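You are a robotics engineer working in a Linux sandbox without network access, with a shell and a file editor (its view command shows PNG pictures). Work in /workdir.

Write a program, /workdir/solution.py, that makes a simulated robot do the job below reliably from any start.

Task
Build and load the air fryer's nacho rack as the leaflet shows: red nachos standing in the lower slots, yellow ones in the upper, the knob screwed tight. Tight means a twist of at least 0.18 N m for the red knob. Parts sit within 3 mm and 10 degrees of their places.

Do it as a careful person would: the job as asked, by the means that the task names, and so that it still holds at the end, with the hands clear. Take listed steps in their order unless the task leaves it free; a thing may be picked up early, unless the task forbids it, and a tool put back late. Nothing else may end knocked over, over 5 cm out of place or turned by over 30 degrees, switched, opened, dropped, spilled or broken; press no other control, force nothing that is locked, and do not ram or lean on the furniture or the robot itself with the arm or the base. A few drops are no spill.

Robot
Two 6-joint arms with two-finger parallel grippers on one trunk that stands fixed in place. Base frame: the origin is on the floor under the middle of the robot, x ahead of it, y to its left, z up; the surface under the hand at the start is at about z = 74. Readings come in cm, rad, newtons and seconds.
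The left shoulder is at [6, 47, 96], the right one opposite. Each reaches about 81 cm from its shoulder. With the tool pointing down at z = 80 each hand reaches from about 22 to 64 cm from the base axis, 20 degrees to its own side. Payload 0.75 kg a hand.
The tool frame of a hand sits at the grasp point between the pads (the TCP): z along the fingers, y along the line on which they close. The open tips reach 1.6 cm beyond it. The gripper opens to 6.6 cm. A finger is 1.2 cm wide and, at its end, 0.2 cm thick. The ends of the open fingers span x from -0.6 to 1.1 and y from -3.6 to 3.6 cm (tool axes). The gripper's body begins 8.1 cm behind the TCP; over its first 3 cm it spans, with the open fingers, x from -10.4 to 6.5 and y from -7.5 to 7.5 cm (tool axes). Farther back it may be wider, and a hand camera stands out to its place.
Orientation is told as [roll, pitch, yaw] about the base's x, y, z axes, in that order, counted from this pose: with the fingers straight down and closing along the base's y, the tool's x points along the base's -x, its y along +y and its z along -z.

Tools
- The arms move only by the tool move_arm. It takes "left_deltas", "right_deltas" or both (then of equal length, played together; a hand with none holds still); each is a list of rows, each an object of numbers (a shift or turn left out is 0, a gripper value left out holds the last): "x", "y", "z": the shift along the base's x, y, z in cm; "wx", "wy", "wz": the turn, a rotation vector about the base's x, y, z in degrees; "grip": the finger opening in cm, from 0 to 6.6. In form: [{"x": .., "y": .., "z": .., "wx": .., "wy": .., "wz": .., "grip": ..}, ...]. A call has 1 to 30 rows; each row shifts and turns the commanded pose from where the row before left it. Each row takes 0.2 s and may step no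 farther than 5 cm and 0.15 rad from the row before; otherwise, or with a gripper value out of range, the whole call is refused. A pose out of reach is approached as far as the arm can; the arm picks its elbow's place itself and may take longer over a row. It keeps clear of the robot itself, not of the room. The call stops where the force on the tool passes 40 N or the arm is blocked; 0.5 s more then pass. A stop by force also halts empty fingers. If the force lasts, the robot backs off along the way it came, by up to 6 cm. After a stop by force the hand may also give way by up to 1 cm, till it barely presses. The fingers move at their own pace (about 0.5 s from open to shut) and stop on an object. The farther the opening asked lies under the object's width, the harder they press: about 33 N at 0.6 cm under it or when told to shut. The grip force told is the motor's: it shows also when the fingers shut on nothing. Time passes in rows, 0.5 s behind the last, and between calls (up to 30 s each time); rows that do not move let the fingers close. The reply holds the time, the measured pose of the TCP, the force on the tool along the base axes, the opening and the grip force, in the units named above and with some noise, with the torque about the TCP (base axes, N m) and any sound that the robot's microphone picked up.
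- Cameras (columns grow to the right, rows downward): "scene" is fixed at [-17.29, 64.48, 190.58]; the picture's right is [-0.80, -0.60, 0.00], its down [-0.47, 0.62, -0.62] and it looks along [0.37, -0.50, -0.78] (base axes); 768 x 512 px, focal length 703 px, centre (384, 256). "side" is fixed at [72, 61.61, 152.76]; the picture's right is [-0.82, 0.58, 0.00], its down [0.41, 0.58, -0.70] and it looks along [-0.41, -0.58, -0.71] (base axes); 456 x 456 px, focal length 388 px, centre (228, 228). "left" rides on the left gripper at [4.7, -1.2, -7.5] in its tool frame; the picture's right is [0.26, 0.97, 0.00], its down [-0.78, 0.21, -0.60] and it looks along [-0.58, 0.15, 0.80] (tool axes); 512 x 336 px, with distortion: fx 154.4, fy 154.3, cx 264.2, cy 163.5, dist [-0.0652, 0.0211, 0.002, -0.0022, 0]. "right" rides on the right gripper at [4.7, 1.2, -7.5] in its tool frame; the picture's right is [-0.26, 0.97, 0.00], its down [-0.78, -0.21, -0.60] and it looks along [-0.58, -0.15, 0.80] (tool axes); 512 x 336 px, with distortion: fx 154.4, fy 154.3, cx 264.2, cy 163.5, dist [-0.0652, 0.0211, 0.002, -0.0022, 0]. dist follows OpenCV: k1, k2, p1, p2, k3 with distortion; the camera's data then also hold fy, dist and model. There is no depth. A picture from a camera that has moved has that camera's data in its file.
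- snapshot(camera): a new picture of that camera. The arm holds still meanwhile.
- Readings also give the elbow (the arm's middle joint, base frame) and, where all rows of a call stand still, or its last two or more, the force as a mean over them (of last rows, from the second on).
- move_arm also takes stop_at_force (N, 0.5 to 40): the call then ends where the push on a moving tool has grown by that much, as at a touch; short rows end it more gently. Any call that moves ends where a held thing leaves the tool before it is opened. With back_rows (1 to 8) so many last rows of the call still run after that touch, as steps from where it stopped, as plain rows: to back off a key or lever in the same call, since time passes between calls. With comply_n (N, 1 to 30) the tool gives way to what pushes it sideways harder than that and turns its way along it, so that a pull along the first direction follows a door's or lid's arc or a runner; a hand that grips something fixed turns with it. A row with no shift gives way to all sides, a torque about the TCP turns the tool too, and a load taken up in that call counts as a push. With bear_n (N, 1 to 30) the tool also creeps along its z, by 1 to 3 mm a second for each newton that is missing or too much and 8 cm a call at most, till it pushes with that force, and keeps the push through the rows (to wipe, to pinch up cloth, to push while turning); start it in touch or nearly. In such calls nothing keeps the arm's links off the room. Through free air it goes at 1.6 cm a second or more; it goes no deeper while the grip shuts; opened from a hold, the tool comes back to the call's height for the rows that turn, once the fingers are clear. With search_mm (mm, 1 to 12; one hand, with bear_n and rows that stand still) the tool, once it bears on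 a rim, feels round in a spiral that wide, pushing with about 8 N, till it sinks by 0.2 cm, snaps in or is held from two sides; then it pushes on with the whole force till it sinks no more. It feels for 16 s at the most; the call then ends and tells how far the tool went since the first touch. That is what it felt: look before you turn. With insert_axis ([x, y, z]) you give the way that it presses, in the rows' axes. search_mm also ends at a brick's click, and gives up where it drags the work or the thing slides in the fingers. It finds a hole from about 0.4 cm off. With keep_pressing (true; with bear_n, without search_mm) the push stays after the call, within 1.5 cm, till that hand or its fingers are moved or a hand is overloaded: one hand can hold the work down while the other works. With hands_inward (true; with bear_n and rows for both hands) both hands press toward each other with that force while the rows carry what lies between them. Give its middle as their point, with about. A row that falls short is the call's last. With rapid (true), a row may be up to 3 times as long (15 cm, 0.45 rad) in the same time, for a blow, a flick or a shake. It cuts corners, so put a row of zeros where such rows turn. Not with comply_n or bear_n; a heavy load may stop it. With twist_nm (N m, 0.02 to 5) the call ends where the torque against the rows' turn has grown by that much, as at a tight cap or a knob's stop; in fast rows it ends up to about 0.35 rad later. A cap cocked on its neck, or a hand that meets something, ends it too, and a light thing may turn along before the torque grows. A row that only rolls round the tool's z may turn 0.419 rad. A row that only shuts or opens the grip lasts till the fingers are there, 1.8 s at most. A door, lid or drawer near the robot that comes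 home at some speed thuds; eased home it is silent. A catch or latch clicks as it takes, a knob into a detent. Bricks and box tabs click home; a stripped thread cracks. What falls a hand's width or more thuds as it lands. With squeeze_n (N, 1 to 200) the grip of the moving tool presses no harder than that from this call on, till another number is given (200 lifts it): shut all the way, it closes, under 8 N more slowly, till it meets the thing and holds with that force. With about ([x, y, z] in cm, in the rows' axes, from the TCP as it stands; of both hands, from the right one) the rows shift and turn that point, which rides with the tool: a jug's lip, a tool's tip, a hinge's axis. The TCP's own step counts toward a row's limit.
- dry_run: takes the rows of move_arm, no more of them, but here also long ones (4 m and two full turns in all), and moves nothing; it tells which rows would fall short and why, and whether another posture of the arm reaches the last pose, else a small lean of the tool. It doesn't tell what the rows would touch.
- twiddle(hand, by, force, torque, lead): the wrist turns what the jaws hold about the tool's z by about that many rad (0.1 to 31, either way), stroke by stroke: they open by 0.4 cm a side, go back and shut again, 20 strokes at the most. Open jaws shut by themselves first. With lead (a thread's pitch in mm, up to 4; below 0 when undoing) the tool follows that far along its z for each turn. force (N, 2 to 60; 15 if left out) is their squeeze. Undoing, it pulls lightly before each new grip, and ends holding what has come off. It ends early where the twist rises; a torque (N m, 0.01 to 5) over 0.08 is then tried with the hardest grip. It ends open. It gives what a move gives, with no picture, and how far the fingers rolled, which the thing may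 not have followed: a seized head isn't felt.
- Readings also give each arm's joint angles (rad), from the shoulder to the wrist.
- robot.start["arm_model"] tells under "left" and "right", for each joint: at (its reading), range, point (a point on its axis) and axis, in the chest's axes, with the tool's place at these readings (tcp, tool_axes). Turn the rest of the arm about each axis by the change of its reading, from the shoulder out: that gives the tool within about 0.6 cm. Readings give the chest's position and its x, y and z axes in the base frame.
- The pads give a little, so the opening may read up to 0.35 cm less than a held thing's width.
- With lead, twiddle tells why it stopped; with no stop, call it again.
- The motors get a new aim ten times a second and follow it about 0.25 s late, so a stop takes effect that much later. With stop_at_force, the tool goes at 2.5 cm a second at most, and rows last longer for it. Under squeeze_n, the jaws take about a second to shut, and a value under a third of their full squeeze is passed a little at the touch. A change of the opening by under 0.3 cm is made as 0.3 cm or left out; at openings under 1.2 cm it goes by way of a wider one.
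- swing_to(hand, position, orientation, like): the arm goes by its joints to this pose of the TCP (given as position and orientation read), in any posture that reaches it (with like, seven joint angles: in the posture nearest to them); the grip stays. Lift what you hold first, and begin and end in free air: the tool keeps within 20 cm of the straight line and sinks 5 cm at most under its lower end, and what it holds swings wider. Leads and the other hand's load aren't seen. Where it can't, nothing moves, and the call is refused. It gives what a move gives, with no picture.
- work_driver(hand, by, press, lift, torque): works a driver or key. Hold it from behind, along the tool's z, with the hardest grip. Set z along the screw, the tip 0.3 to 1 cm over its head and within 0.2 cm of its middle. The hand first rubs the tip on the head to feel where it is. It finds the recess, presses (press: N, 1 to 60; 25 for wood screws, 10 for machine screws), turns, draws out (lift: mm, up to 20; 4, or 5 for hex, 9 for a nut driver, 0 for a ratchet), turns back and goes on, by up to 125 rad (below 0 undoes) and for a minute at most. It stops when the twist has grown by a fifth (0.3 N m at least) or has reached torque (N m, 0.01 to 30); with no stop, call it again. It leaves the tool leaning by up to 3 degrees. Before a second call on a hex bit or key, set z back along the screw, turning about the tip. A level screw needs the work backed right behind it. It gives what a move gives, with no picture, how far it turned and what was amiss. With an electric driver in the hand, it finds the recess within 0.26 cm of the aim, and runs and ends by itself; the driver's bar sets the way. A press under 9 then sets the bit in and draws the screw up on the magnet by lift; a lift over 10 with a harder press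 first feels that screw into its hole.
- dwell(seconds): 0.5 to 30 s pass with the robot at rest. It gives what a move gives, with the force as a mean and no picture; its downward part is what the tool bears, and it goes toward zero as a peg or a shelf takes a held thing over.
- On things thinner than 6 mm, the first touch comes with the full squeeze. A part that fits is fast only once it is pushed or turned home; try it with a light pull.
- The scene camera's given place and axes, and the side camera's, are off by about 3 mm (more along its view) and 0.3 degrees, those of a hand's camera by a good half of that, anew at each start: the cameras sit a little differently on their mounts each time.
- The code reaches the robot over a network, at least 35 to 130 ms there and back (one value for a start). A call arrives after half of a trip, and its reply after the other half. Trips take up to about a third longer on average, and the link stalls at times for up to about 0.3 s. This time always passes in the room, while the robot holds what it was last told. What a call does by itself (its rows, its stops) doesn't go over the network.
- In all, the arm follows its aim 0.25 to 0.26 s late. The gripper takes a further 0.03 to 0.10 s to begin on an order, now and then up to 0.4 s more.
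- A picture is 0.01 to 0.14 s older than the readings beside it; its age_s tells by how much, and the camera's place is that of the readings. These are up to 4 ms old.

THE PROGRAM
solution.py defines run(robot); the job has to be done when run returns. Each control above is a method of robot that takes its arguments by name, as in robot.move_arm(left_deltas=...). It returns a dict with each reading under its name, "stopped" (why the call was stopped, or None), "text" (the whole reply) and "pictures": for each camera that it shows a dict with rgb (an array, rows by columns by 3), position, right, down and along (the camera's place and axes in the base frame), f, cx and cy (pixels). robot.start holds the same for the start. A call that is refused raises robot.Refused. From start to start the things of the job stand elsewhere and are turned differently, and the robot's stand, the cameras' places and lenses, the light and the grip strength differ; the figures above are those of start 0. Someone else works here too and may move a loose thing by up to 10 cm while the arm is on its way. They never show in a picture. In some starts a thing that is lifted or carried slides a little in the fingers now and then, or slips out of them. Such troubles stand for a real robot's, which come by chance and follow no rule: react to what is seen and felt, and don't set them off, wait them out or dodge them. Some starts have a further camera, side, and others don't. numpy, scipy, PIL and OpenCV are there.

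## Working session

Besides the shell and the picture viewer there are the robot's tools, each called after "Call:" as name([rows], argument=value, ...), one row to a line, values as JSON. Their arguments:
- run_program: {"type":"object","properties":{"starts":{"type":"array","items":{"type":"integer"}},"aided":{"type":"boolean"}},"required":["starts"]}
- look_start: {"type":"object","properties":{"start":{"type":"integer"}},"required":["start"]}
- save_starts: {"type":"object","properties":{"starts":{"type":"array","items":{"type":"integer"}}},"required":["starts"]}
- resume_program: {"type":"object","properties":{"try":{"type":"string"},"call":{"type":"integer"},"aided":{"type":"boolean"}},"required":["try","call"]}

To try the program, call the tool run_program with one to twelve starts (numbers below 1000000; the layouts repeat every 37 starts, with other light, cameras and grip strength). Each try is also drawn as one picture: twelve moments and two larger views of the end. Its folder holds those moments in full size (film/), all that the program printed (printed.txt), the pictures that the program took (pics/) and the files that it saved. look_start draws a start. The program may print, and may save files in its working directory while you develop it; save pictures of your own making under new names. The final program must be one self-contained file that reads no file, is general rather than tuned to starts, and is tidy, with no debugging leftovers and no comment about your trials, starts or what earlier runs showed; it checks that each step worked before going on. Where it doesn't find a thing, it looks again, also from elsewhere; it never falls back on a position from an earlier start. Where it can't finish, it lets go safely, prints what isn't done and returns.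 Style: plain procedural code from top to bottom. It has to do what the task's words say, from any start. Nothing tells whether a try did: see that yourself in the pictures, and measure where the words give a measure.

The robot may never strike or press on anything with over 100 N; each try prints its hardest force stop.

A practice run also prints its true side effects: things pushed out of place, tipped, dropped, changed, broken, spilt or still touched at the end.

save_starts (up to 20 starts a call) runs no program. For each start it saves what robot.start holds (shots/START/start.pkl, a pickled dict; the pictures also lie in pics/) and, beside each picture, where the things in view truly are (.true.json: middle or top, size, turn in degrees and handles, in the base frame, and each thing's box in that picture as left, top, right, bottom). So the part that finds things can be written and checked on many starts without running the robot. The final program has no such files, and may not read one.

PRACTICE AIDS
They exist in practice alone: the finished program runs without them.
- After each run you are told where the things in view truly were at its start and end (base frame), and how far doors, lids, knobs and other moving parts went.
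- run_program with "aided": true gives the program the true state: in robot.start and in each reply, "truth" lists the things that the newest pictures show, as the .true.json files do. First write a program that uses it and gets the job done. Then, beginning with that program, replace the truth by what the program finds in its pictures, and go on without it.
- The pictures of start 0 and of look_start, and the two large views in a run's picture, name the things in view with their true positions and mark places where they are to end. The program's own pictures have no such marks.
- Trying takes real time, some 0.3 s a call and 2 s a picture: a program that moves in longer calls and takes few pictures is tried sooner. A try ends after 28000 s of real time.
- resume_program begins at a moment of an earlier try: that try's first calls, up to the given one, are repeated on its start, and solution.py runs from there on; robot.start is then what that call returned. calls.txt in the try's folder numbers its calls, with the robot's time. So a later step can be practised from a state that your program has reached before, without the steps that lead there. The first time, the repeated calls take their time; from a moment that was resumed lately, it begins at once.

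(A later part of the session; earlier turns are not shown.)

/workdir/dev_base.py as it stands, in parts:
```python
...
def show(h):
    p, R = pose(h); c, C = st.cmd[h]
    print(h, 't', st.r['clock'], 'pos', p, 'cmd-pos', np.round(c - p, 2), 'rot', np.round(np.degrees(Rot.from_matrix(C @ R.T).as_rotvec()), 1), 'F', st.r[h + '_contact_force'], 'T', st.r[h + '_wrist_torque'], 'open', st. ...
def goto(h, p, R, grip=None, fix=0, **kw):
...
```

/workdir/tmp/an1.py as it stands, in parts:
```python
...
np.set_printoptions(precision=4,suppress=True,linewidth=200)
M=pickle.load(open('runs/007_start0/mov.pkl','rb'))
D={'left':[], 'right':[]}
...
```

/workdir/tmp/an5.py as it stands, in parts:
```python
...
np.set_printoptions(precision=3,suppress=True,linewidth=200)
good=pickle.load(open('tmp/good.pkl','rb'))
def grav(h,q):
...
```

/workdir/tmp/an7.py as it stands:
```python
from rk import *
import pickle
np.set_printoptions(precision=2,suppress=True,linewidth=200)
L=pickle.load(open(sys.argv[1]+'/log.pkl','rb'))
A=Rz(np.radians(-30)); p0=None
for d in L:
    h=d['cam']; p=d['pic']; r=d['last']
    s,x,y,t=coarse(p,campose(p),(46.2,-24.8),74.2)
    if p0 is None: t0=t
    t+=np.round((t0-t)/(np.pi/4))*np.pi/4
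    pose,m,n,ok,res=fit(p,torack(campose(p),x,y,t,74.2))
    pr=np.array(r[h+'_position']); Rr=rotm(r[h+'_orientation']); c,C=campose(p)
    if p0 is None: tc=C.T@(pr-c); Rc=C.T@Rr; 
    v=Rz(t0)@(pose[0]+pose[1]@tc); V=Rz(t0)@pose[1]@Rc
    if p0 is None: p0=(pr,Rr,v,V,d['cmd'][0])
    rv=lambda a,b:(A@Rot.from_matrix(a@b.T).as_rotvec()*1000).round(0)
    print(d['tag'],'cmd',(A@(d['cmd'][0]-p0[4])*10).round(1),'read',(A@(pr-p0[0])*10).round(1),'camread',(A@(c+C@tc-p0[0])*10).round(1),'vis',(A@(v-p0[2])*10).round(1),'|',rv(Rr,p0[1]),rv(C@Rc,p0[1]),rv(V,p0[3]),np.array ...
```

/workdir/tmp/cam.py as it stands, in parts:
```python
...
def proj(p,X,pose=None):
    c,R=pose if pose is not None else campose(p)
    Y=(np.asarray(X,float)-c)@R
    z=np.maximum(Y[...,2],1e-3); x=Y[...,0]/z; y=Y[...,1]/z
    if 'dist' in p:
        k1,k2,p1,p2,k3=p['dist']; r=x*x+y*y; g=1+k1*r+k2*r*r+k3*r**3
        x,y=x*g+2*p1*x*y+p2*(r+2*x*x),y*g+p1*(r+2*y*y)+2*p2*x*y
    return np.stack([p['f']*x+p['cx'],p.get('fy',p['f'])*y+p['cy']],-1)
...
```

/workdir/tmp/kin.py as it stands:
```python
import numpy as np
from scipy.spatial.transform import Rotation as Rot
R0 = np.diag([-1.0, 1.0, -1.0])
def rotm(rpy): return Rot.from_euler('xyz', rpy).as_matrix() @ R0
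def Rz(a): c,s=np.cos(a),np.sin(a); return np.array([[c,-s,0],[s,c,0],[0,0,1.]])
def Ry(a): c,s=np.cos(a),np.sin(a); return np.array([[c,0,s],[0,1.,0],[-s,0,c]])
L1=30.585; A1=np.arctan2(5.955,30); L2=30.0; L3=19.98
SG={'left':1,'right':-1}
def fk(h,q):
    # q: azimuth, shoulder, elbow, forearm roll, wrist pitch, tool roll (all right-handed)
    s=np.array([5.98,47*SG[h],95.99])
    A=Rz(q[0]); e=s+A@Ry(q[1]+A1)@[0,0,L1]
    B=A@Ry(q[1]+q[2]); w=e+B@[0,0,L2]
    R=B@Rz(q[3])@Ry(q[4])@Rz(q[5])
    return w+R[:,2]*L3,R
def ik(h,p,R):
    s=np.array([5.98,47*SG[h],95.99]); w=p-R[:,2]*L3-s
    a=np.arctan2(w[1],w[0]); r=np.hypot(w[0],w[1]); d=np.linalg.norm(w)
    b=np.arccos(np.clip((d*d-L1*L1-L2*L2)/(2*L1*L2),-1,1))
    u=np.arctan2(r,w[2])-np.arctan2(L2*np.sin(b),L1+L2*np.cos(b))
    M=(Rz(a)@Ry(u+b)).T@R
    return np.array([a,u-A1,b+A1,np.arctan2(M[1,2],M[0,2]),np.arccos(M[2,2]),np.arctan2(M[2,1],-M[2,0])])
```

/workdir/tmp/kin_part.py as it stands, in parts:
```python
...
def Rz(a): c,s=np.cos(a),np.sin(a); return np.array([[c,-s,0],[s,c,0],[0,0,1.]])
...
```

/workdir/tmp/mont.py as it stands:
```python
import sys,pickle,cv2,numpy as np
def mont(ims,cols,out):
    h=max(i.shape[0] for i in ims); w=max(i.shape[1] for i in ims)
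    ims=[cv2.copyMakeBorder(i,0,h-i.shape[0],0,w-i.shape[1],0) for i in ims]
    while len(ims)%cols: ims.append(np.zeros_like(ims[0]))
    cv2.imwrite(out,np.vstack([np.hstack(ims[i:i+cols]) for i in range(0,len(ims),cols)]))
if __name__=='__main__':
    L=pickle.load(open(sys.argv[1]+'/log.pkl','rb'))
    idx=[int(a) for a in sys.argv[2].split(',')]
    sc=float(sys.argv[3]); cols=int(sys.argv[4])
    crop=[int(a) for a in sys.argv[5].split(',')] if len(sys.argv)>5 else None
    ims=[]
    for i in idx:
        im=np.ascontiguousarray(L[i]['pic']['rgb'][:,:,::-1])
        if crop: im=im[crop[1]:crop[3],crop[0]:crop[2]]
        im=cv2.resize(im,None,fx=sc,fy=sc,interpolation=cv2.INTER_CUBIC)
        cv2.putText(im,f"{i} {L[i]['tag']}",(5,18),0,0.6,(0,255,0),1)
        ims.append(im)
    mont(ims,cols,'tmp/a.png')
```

```bash
cd /workdir; python3 tmp/an7.py runs/010_start0 | sed 's/  */ /g'
```

```text
still cmd [0. 0. 0.] read [0. 0. 0.] camread [0. 0. 0.] vis [0. 0. 0.] | [0. 0. 0.] [ 0. -0. -0.] [0. 0. 0.] [ 504. 569. 1602. 16. 979. -31.]
still cmd [0. 0. 0.] read [ 0.3 -0.2 0. ] camread [ 0.2 -0.1 0. ] vis [0.2 0.1 0. ] | [ 0. -2. 0.] [ 0. -1. -0.] [-2. -1. -1.] [ 504. 569. 1600. 16. 979. -31.]
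still cmd [0. 0. 0.] read [ 0.5 -0.2 0. ] camread [ 0.5 -0.1 -0.1] vis [ 0.5 0.1 -0.1] | [ 0. -2. 0.] [ 0. -1. -0.] [-2. -1. -1.] [ 504. 569. 1600. 16. 977. -31.]
still cmd [0. 0. 0.] read [ 0.8 -0.4 0. ] camread [ 0.7 -0.3 0. ] vis [ 0.5 0. -0.1] | [ 0. -2. 0.] [ 0. -1. -1.] [-2. -2. -1.] [ 503. 569. 1600. 16. 977. -31.]
still cmd [0. 0. 0.] read [ 0.9 -0.4 0. ] camread [ 0.8 -0.3 -0. ] vis [ 0.6 -0.2 -0.1] | [ 0. -2. 0.] [ 0. -1. -1.] [-0. -3. -1.] [ 503. 571. 1600. 16. 977. -31.]
still cmd [0. 0. 0.] read [ 1.1 -0.4 -0.1] camread [ 0.9 -0.4 -0.1] vis [ 0.8 -0.1 -0.2] | [ 0. -2. 0.] [ 0. -1. -1.] [-1. -3. -1.] [ 503. 571. 1599. 16. 977. -31.]
side cmd [-0. 0.5 0. ] read [ 1.1 -0.4 -0.2] camread [ 1. -0.4 -0.1] vis [ 0.8 -0.2 -0.3] | [ 0. -2. 0.] [ 0. -2. -1.] [-1. -3. -1.] [ 503. 571. 1599. 16. 977. -31.]
side cmd [-0. 1. 0.] read [ 1.2 -0.5 -0.2] camread [ 1. -0.4 -0.2] vis [ 0.8 -0.2 -0.3] | [ 0. -2. -1.] [ 0. -2. -1.] [-1. -4. -1.] [ 503. 571. 1599. 16. 977. -31.]
side cmd [-0. 1.5 0. ] read [ 1.2 -0.5 -0.3] camread [ 1.2 -0.4 -0.3] vis [ 0.9 -0.1 -0.4] | [ 0. -2. 0.] [ 0. -2. -1.] [-2. -3. -1.] [ 503. 571. 1599. 16. 977. -31.]
side cmd [-0. 2. 0.] read [ 1.3 -0.4 -0.4] camread [ 1.1 -0.3 -0.3] vis [ 1.1 -0.2 -0.4] | [ 0. -2. 0.] [ 0. -2. -1.] [ 1. -1. -1.] [ 503. 571. 1599. 17. 977. -31.]
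side cmd [-0. 2.5 0. ] read [ 1.3 -0.3 -0.4] camread [ 1.2 -0.2 -0.4] vis [ 1.1 -0.1 -0.5] | [ 0. -2. 0.] [ 0. -2. -1.] [ 1. -2. -0.] [ 503. 571. 1599. 17. 977. -31.]
side cmd [-0. 3. 0.] read [ 1.2 1.3 -0.7] camread [ 1. 1.3 -0.6] vis [ 1. 1.2 -0.6] | [ 0. -2. 0.] [ 0. -1. 1.] [-1. -3. 0.] [ 506. 572. 1599. 17. 977. -30.]
side cmd [-0. 2.5 0. ] read [ 1.2 1.4 -0.8] camread [ 1.1 1.4 -0.7] vis [ 0.9 1.4 -0.7] | [ 0. -2. 0.] [ 0. -1. 1.] [-2. -3. 1.] [ 506. 572. 1599. 17. 977. -30.]
side cmd [-0. 2. 0.] read [ 1.3 1.4 -0.9] camread [ 1.1 1.4 -0.7] vis [ 1.1 1.5 -0.8] | [ 0. -2. 2.] [ 0. -1. 1.] [-2. -1. 1.] [ 506. 572. 1599. 17. 977. -30.]
side cmd [-0. 1.5 0. ] read [ 1.3 1.4 -0.9] camread [ 1.1 1.4 -0.8] vis [ 1.2 1.4 -0.8] | [ 0. -2. 2.] [ 0. -1. 1.] [-1. -1. 1.] [ 506. 572. 1599. 17. 977. -30.]
side cmd [-0. 1. 0.] read [ 1.4 0.9 -0.9] camread [ 1.2 0.9 -0.8] vis [ 1.2 1. -0.8] | [ 0. -2. 0.] [ 0. -1. -0.] [-3. -1. -1.] [ 506. 572. 1597. 17. 977. -30.]
side cmd [-0. 0.5 0. ] read [ 1.3 0.9 -1. ] camread [ 1.1 0.8 -1. ] vis [ 1.2 0.8 -0.9] | [ 0. -2. 0.] [ 0. -1. -0.] [-2. -1. -1.] [ 504. 572. 1599. 17. 977. -30.]
side cmd [0. 0. 0.] read [ 1.3 0.8 -1.1] camread [ 1. 0.7 -1.1] vis [ 1. 0.7 -1. ] | [ 0. -2. 0.] [ 0. -1. -0.] [-1. -2. -1.] [ 504. 572. 1599. 17. 977. -30.]
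rad cmd [1. 0. 0.] read [ 1.3 0.3 -1.2] camread [ 1.1 0.2 -1.1] vis [ 1. 0.3 -1.1] | [ 0. -2. 0.] [ 1. -1. -0.] [-1. -2. -1.] 
rad cmd [2. 0. 0.] read [ 1. -0. -1.1] camread [ 0.9 -0.2 -0.9] vis [ 0.9 0. -0.9] | [0. 0. 0.] [ 1. 1. -0.] [-1. 0. -0.] 
rad cmd [3. 0. 0.] read [ 2.7 -0.4 -0.2] camread [ 2.4 -0.2 -0.1] vis [ 2.3 -0.1 -0.1] | [ 0. -3. 0.] [ 1. -2. -0.] [-2. -5. -1.] 
rad cmd [4. 0. 0.] read [ 4. -0.3 0.4] camread [ 3.9 -0.3 0.5] vis [3.8 0.1 0.6] | [ 0. -3. 0.] [ 0. -3. -0.] [-4. -4. -1.] 
rad cmd [5. 0. 0.] read [ 4.4 -0.4 -0.1] camread [ 4.4 -0.3 -0. ] vis [ 4.2 -0. 0.1] | [ 0. -3. 0.] [ 0. -2. -0.] [-3. -4. -1.] 
rad cmd [6. 0. 0.] read [ 5.7 -0.4 -0.5] camread [ 5.8 -0.7 -0.3] vis [ 5.6 -0. -0.2] | [ 0. -3. 0.] [ 1. -2. -1.] [-2. -2. -1.] 
rad cmd [5. 0. 0.] read [ 5.8 -0.5 -0.5] camread [ 5.9 -0.7 -0.3] vis [ 5.9 -0. -0.2] | [ 0. -3. 0.] [ 1. -2. -1.] [-3. -1. -1.] 
rad cmd [4. 0. 0.] read [ 5.8 -0.4 -0.6] camread [ 5.8 -0.7 -0.4] vis [ 5.9 -0.1 -0.3] | [ 0. -3. 0.] [ 1. -2. -1.] [-2. 0. -1.] 
rad cmd [3. 0. 0.] read [ 5.8 -0.5 -0.8] camread [ 5.8 -0.8 -0.7] vis [ 5.6 -0.2 -0.6] | [ 0. -3. 0.] [ 1. -3. -1.] [-2. -4. -1.] 
rad cmd [2. 0. 0.] read [ 4.3 -0.9 -1.8] camread [ 4.4 -0.8 -1.7] vis [ 4.1 -0.2 -1.7] | [0. 0. 0.] [ 1. 1. -1.] [-3. -1. -1.] 
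rad cmd [1. 0. 0.] read [ 3.7 -0.6 -2.3] camread [ 3.3 -0.7 -2.6] vis [ 3.4 -0.4 -2.4] | [-0. 2. 0.] [ 1. 2. -1.] [-2. 0. -1.] 
rad cmd [0. 0. 0.] read [ 2.1 -0.8 -3.6] camread [ 1.4 -0.7 -4.2] vis [ 1.5 -0.7 -4.1] | [-0. 5. -1.] [ 1. 7. -1.] [-1. 8. -2.] 
rad cmd [-1. -0. 0.] read [ 0.3 -0.7 -5.1] camread [ 0.1 -0.7 -5.2] vis [ 0.3 -0.8 -5.1] | [-0. 8. -1.] [ 1. 9. -1.] [-0. 11. -1.] 
rad cmd [-2. -0. 0.] read [-1.4 -0.7 -6.5] camread [-1.8 -0.8 -6.7] vis [-1.7 -0.9 -6.8] | [-0. 12. -2.] [ 1. 13. -2.] [-1. 11. -2.] 
rad cmd [-3. -0. 0.] read [-2.5 -0.9 -7.8] camread [-2.8 -0.7 -8. ] vis [-2.6 -0.9 -7.8] | [-0. 12. -2.] [ 1. 13. -1.] [-2. 12. -2.] 
rad cmd [-4. -0. 0.] read [-3.8 -1. -8.4] camread [-3.8 -0.8 -8.4] vis [-3.6 -0.8 -8.4] | [-0. 14. -2.] [ 1. 16. -2.] [-4. 15. -2.] 
down cmd [-4. -0. -1.5] read [-3.5 -1.1 -8.7] camread [-3.8 -1. -9. ] vis [-3.6 -0.9 -9. ] | [-0. 12. -2.] [ 1. 14. -2.] [-3. 14. -2.] 
down cmd [-4. -0. -3.] read [-3.3 -1. -9.4] camread [-3.6 -0.9 -9.1] vis [-3.5 -1. -9.3] | [-0. 10. -1.] [ 1. 11. -1.] [-2. 9. -2.] 
down cmd [-4. -0. -4.5] read [-3.4 -1.1 -9.9] camread [-3.7 -0.9 -9.5] vis [-3.4 -1.1 -9.7] | [-0. 9. -1.] [ 1. 9. -1.] [-2. 10. -2.] 
down cmd [-4. -0. -6.] read [ -3.2 -1. -10.2] camread [ -3.2 -0.9 -10. ] vis [ -3.1 -1.2 -10.1] | [-0. 5. -2.] [ 1. 7. -2.] [-1. 7. -2.] 
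down cmd [-4. -0. -7.5] read [ -3.9 -0.8 -11.1] camread [ -4.1 -1. -11.2] vis [ -3.8 -1.3 -11.2] | [-0. 5. -2.] [ 1. 6. -1.] [-0. 6. -2.] 
down cmd [-4. -0. -9.] read [ -3.4 -0.8 -11.3] camread [ -3.4 -0.9 -11.2] vis [ -3.3 -1.2 -11.3] | [-0. 2. -1.] [ 1. 2. -1.] [-1. 1. -2.] 
down cmd [ -4. -0. -10.5] read [ -3.2 -1.1 -11.4] camread [ -3.3 -0.9 -11.3] vis [ -3.2 -1.1 -11.4] | [-0. -0. -1.] [ 1. 1. -1.] [-3. 0. -2.] 
down cmd [ -4. -0. -12.] read [ -2.8 -1.2 -11.5] camread [ -2.7 -1.2 -11.4] vis [ -2.8 -1.4 -11.5] | [ 0. -2. -1.] [ 1. -0. -1.] [ 1. -1. -1.] 
down cmd [ -4. -0. -13.5] read [ -1.7 -1.2 -11.6] camread [ -1.9 -1.2 -11.7] vis [ -1.6 -1.3 -11.7] | [ 0. -7. -1.] [ 1. -6. -1.] [-1. -6. -3.] 
down cmd [ -4. -0. -15.] read [ -1.4 -1.2 -12.5] camread [ -1.5 -1.2 -12.9] vis [ -1.2 -1.2 -12.8] | [ 0. -9. -1.] [ 0. -8. -1.] [-2. -8. -3.] 
```

```bash
cd /workdir
cat > tmp/an8.py <<'E'
from rk import *
from mont import mont
import pickle
good=[f for f in pickle.load(open('tmp/good.pkl','rb')) if f['pose'][0][2]<16]
print(len(good))
ims=[]
gx=np.arange(-1.5,9.2,0.02); gy=np.arange(-1.5,1.5,0.02)
for z in (0,0.3,0.5,0.7,0.8,0.9,1.0,1.1,1.8,1.9,2.0,2.1):
    acc=0;w=0
    for f in good:
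        I=f['p']['rgb'][:,:,0].astype(np.float32)
        bad=cv2.dilate((f['p']['rgb'].max(2)<60).astype(np.uint8),np.ones((3,3),np.uint8))
        for k in range(0,8,2):
            X=np.stack(np.broadcast_arrays(gx[None,:],gy[:,None],z),-1)@Rz(k*np.pi/4+(np.pi/4 if abs(((f['t']-np.radians(f['T']['yaw']))%(np.pi/2))-np.pi/4)<.4 else 0)).T
            uv=proj(f['p'],X,f['pose']).astype(np.float32)
            J=cv2.remap(I,uv[...,0],uv[...,1],cv2.INTER_CUBIC); ok=(uv[...,1]>2)*1.0
            d=np.linalg.norm(X-f['pose'][0],axis=-1); ok=ok/d**4
            acc=acc+J*ok; w=w+ok
    im=np.clip((acc/w-90)*2.2,0,255).astype(np.uint8); im=cv2.cvtColor(im,cv2.COLOR_GRAY2BGR)
    for x in range(-1,10): cv2.line(im,(int((x+1.5)*50),0),(int((x+1.5)*50),8),(0,255,0))
    cv2.putText(im,str(z),(5,140),0,0.6,(0,255,0)); ims.append(im)
    if 0.6<z<1.2: print(z,(acc/w)[50:101:2,300:400].mean(1).round(0))
mont(ims,3,'tmp/a.png')
E
python3 tmp/an8.py
```

```text
20
0.7 [132. 128. 124. 120. 115. 112. 111. 111. 112. 112. 112. 111. 110. 110.
 111. 113. 114. 113. 110. 109. 111. 115. 118. 120. 122. 125.]
0.8 [135. 131. 127. 122. 117. 113. 110. 109. 109. 109. 108. 107. 107. 108.
 108. 109. 110. 110. 108. 108. 111. 115. 120. 123. 125. 128.]
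0.9 [141. 136. 131. 125. 119. 113. 109. 106. 104. 104. 104. 104. 104. 104.
 104. 105. 105. 106. 106. 108. 112. 118. 123. 127. 130. 133.]
1.0 [148. 144. 138. 131. 122. 114. 107. 102. 100. 100.  99.  99.  98.  98.
  99. 100. 101. 102. 104. 107. 113. 121. 129. 134. 137. 138.]
1.1 [155. 153. 148. 139. 127. 114. 104.  98.  95.  95.  95.  94.  94.  94.
  95.  96.  98.  99. 100. 104. 113. 125. 136. 143. 145. 144.]
```

View /workdir/tmp/a.png

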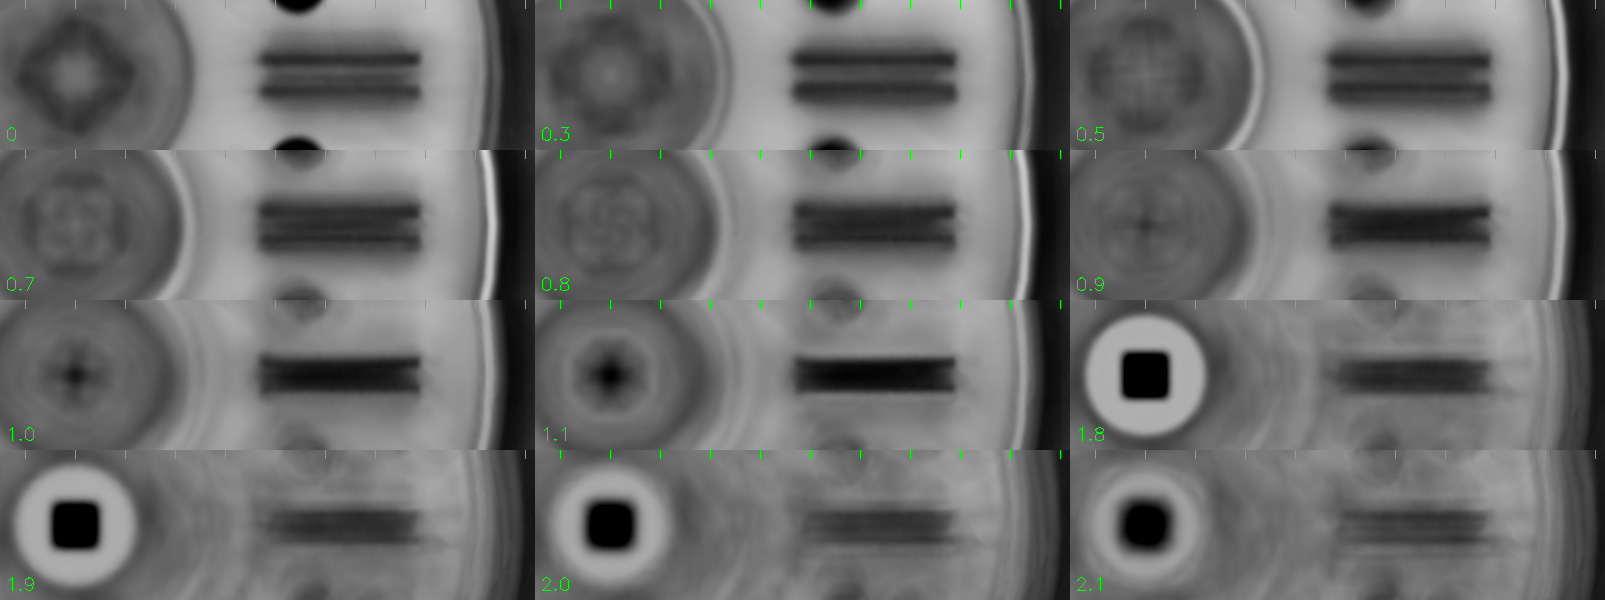

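```bash
cd /workdir; cat > tmp/an9.py <<'E'
from rk import *
from mont import mont
import pickle
good=[f for f in pickle.load(open('tmp/good.pkl','rb')) if f['pose'][0][2]<16]
c=[]
for f in good:
    for k in range(8):
        X=Rz(k*np.pi/4)@[5.3,0,.6]; uv=proj(f['p'],X,f['pose'])
        if 22<uv[1]<110: c.append((np.linalg.norm(X-f['pose'][0]),k,f,uv))
c.sort(key=lambda t:t[0]); ims=[]
S=7
for d,k,f,uv in c[:10]:
    x0,y0=(uv-[28,22]).astype(int); im=np.ascontiguousarray(f['p']['rgb'][y0:y0+44,x0:x0+56,::-1])
    im=cv2.resize(im,None,fx=S,fy=S,interpolation=cv2.INTER_CUBIC)
    for y in (-.3,.3):
      for x in (3.7,6.9):
        for z in (0,1.1):
            q=(proj(f['p'],Rz(k*np.pi/4)@[x,y,z],f['pose'])-[x0,y0]+.5)*S
            cv2.circle(im,tuple(q.astype(int)),2,(0,0,255) if z else (0,255,0),-1)
    ims.append(im)
mont(ims,4,'tmp/a.png')
E
python3 tmp/an9.py
```

```text
(no output)
```

View /workdir/tmp/a.png

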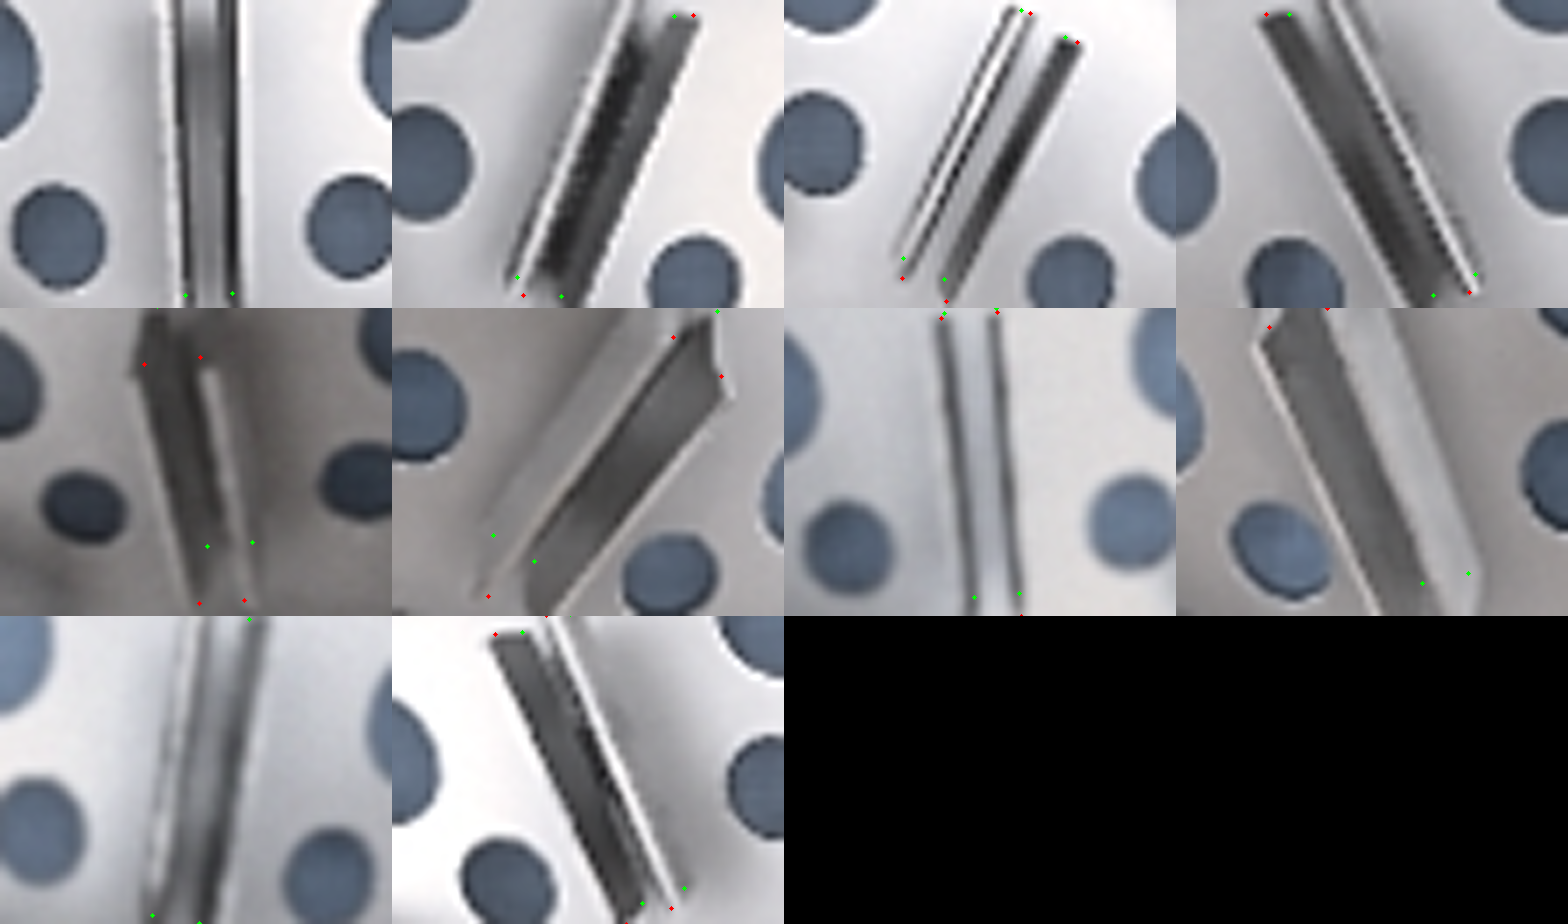

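```bash
cd /workdir
cat > tmp/an10.py <<'E'
import sys; sys.path.insert(0,'tmp')
from kin import *
import pickle,cv2
np.set_printoptions(precision=2,suppress=True,linewidth=200)
M=pickle.load(open('runs/007_start0/mov.pkl','rb'))
def jac(h,q):
    p,R=fk(h,q); J=[]
    for j in range(6):
        d=np.zeros(6); d[j]=1e-5; p2,R2=fk(h,q+d); J.append(np.r_[(p2-p)/100,Rot.from_matrix(R2@R.T).as_rotvec()]/1e-5)
    return np.array(J).T
im=np.full((800,1800,3),255,np.uint8)
for r_,h in enumerate(SG):
    D=[]
    for m in M:
        if m['h']!=h: continue
        r=m['r']; q=ik(h,np.array(r[h+'_position']),rotm(r[h+'_orientation'])); qc=ik(h,*m['cmd'])
        D.append(np.r_[q,qc-q,-jac(h,q).T@np.r_[r[h+'_contact_force'],r[h+'_wrist_torque']]])
    D=np.array(D); g=np.minimum(np.arange(len(D))//23,3)
    for j in range(6):
        e=D[:,6+j]*1000; t=D[:,12+j]
        A=np.c_[t,np.eye(4)[g]]; x=np.linalg.lstsq(A[:-1],e[:-1],rcond=None)[0]
        print(h,j,'mrad/Nm',x[0].round(1),'offsets',x[1:],'res',(A@x-e)[:-1].std().round(1),'tau range',[ (t[g==k].min().round(2),t[g==k].max().round(2)) for k in range(4)].__repr__().replace('np.float64',''))
        for k in range(len(D)):
            cv2.circle(im,(int(150+300*j+t[k]/abs(t).max()*130),int(200+400*r_-e[k]*3)),3,[(255,0,0),(0,160,0),(0,0,255),(0,0,0)][g[k]],-1)
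cv2.imwrite('tmp/a.png',im)
E
python3 tmp/an10.py
```

```text
left 0 mrad/Nm 4.0 offsets [-4.2  -8.42 -7.38 -4.23] res 3.1 tau range [((-0.57), (0.51)), ((-0.61), (1.34)), ((-0.86), (0.84)), ((-0.61), (0.79))]
left 1 mrad/Nm -2.1 offsets [ 13.71 -10.33  -4.05 -32.58] res 18.0 tau range [((-0.97), (1.88)), ((-2.69), (1.98)), ((-3.51), (3.12)), ((-3.36), (2.53))]
left 2 mrad/Nm 2.0 offsets [ -7.07  -9.86 -13.22  40.72] res 7.2 tau range [((-4.38), (4.12)), ((-5.54), (5.37)), ((-5.48), (4.82)), ((-5.63), (5.79))]
left 3 mrad/Nm 15.6 offsets [ 7.58 17.48 27.69 16.78] res 5.7 tau range [((-0.23), (0.33)), ((-0.37), (0.3)), ((-0.23), (0.1)), ((-0.33), (0.3))]
left 4 mrad/Nm -1.1 offsets [ -4.83  -1.01  -0.75 -54.13] res 6.2 tau range [((-2.45), (2.52)), ((-3.95), (4.53)), ((-3.64), (3.81)), ((-4.22), (4.49))]
left 5 mrad/Nm 15.4 offsets [ -7.49 -10.62 -25.07  -8.3 ] res 7.0 tau range [((-0.09), (0.1)), ((-0.06), (0.09)), ((-0.12), (0.11)), ((-0.04), (0.07))]
right 0 mrad/Nm 3.7 offsets [2.49 5.52 5.77 6.29] res 2.6 tau range [((-0.69), (0.5)), ((-0.59), (0.58)), ((-0.83), (1.16)), ((-0.72), (0.44))]
right 1 mrad/Nm -4.7 offsets [ 14.62  -4.67 -16.14 -24.1 ] res 15.1 tau range [((-2.18), (1.35)), ((-2.51), (1.56)), ((-3.84), (2.3)), ((-3.31), (2.44))]
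right 2 mrad/Nm 2.3 offsets [-12.08 -14.67 -21.45  17.73] res 5.5 tau range [((-4.25), (3.75)), ((-5.33), (5.25)), ((-5.06), (5.06)), ((-5.79), (5.13))]
right 3 mrad/Nm 9.7 offsets [ -3.73 -13.96 -22.18 -14.65] res 4.7 tau range [((-0.34), (0.18)), ((-0.3), (0.23)), ((-0.16), (0.21)), ((-0.36), (0.28))]
right 4 mrad/Nm -1.6 offsets [  0.36   4.79   9.86 -34.76] res 5.8 tau range [((-2.17), (2.58)), ((-3.91), (4.02)), ((-3.3), (3.52)), ((-4.62), (3.95))]
right 5 mrad/Nm 8.7 offsets [ 5.46  8.58 21.96 10.09] res 5.4 tau range [((-0.09), (0.05)), ((-0.08), (0.06)), ((-0.06), (0.11)), ((-0.04), (0.05))]
```

View /workdir/tmp/a.png

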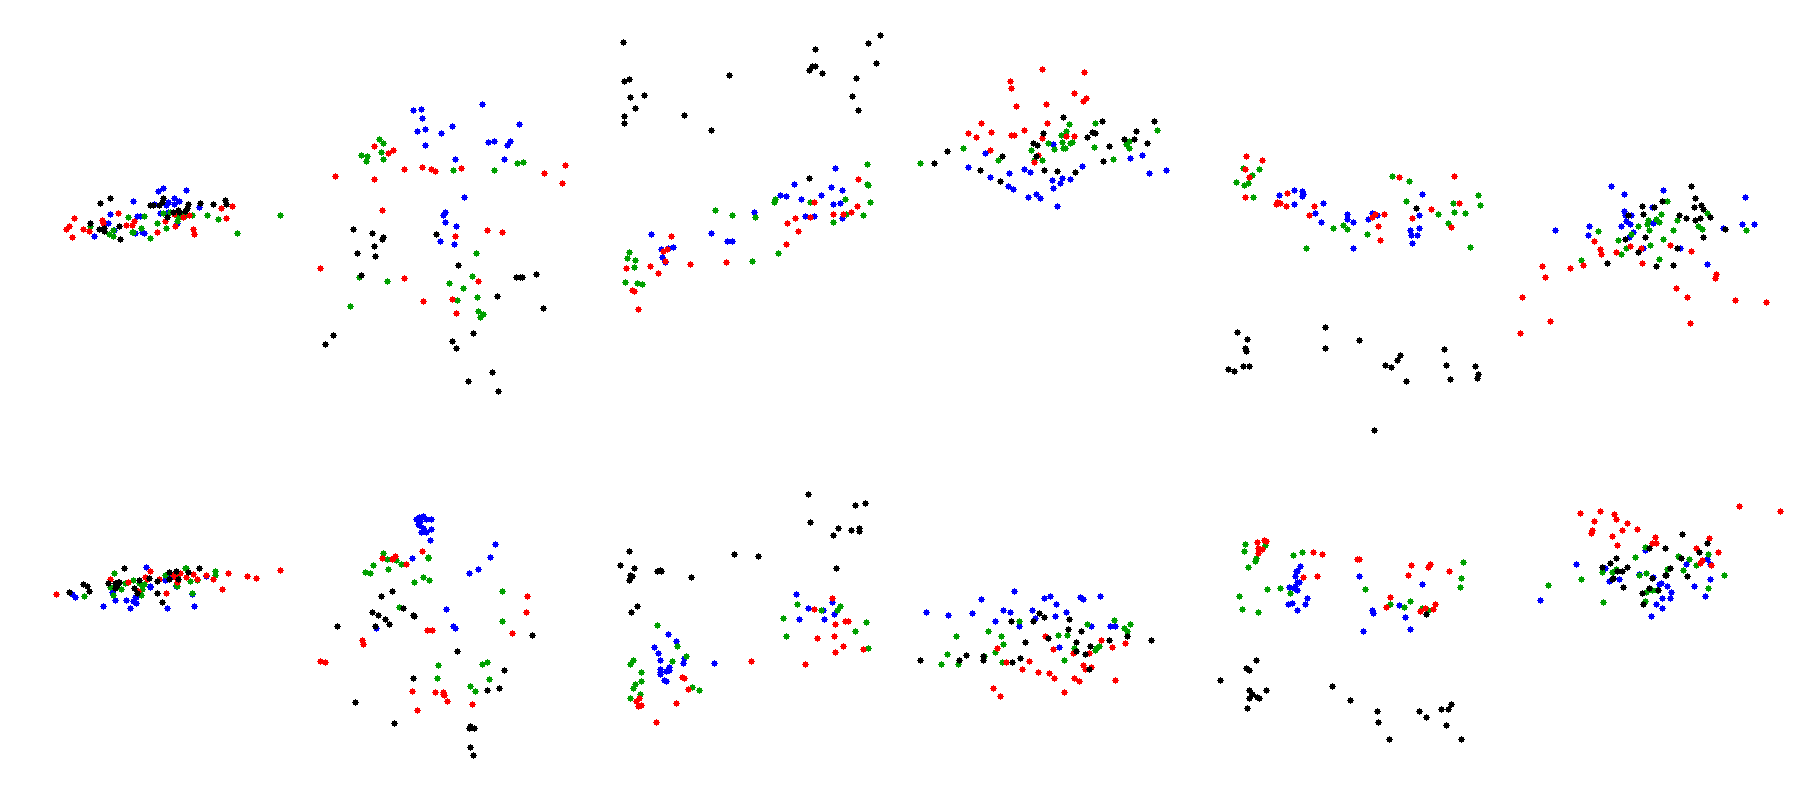

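```bash
cd /workdir; ls; ls tmp runs; cat dev_base.py
```

```text
dev_base.py
pics
runs
shots
solution.py
start0
tmp
runs:
003_start2
004_start0
005_start0
006_start24
007_start0
008_start0
008_start3
009_start5
010_start0

tmp:
a.png
an1.py
an10.py
an2.py
an3.py
an4.py
an5.py
an6.py
an7.py
an8.py
an9.py
b.png
cam.py
fits.pkl
good.pkl
kin.py
kin_part.py
mont.py
rk.py
v1.py
v2.py
import pickle, time
import numpy as np
from scipy.spatial.transform import Rotation as Rot
R0 = np.diag([-1.0, 1.0, -1.0])
LOG = []
class S: pass
st = S()
def rotm(rpy): return Rot.from_euler('xyz', rpy).as_matrix() @ R0
def pose(h): return np.array(st.r[h + '_position'], float), rotm(st.r[h + '_orientation'])
def init(robot):
    st.robot = robot; st.r = robot.start; st.cmd = {h: pose(h) for h in ('left', 'right')}
def keep(r, tag):
    d = {k: v for k, v in r.items() if k not in ('pictures',)}
    d['tag'] = tag
    return d
def snap(cam, tag=''):
    r = st.robot.snapshot(camera=cam)
    d = keep(r, tag); d['pic'] = dict(r['pictures'][cam]); d['cam'] = cam
    d['last'] = keep(st.r, '')
    LOG.append(d); return d
def save():
    pickle.dump(LOG, open('log.pkl', 'wb'))
def rows(dp, dw, step=3.0, astep=7.0, grip=None):
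    n = int(max(1, np.ceil(np.linalg.norm(dp) / step), np.ceil(np.linalg.norm(dw) / astep)))
    row = dict(zip(('x', 'y', 'z', 'wx', 'wy', 'wz'), [float(v) / n for v in list(dp) + list(dw)]))
    if grip is not None: row['grip'] = grip
    return [dict(row) for _ in range(n)]
def delta(h, dp, dw=(0, 0, 0), grip=None, step=3.0, quiet=False, **kw):
    rr = rows(np.array(dp, float), np.array(dw, float), step=step, grip=grip)
    for i in range(0, len(rr), 30):
        st.r = st.robot.move_arm(**{h + '_deltas': rr[i:i + 30]}, **kw)
    p, R = st.cmd[h]
    st.cmd[h] = (p + dp, Rot.from_rotvec(np.radians(dw)).as_matrix() @ R)
    if not quiet: show(h)
def show(h):
    p, R = pose(h); c, C = st.cmd[h]
    print(h, 't', st.r['clock'], 'pos', p, 'cmd-pos', np.round(c - p, 2), 'rot', np.round(np.degrees(Rot.from_matrix(C @ R.T).as_rotvec()), 1), 'F', st.r[h + '_contact_force'], 'T', st.r[h + '_wrist_torque'], 'open', st.r[h + '_opening'], st.r[h + '_finger_force'], st.r['stopped'])
def goto(h, p, R, grip=None, fix=0, **kw):
    c, C = st.cmd[h]
    delta(h, np.array(p, float) - c, np.degrees(Rot.from_matrix(R @ C.T).as_rotvec()), grip=grip, **kw)
    for _ in range(fix):
        m, M = pose(h)
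        delta(h, np.array(p, float) - m, np.degrees(Rot.from_matrix(R @ M.T).as_rotvec()), **kw)
def tool(yaw, lean=0.0):
    return Rot.from_euler('ZY', [yaw, -lean], degrees=True).as_matrix() @ R0
```

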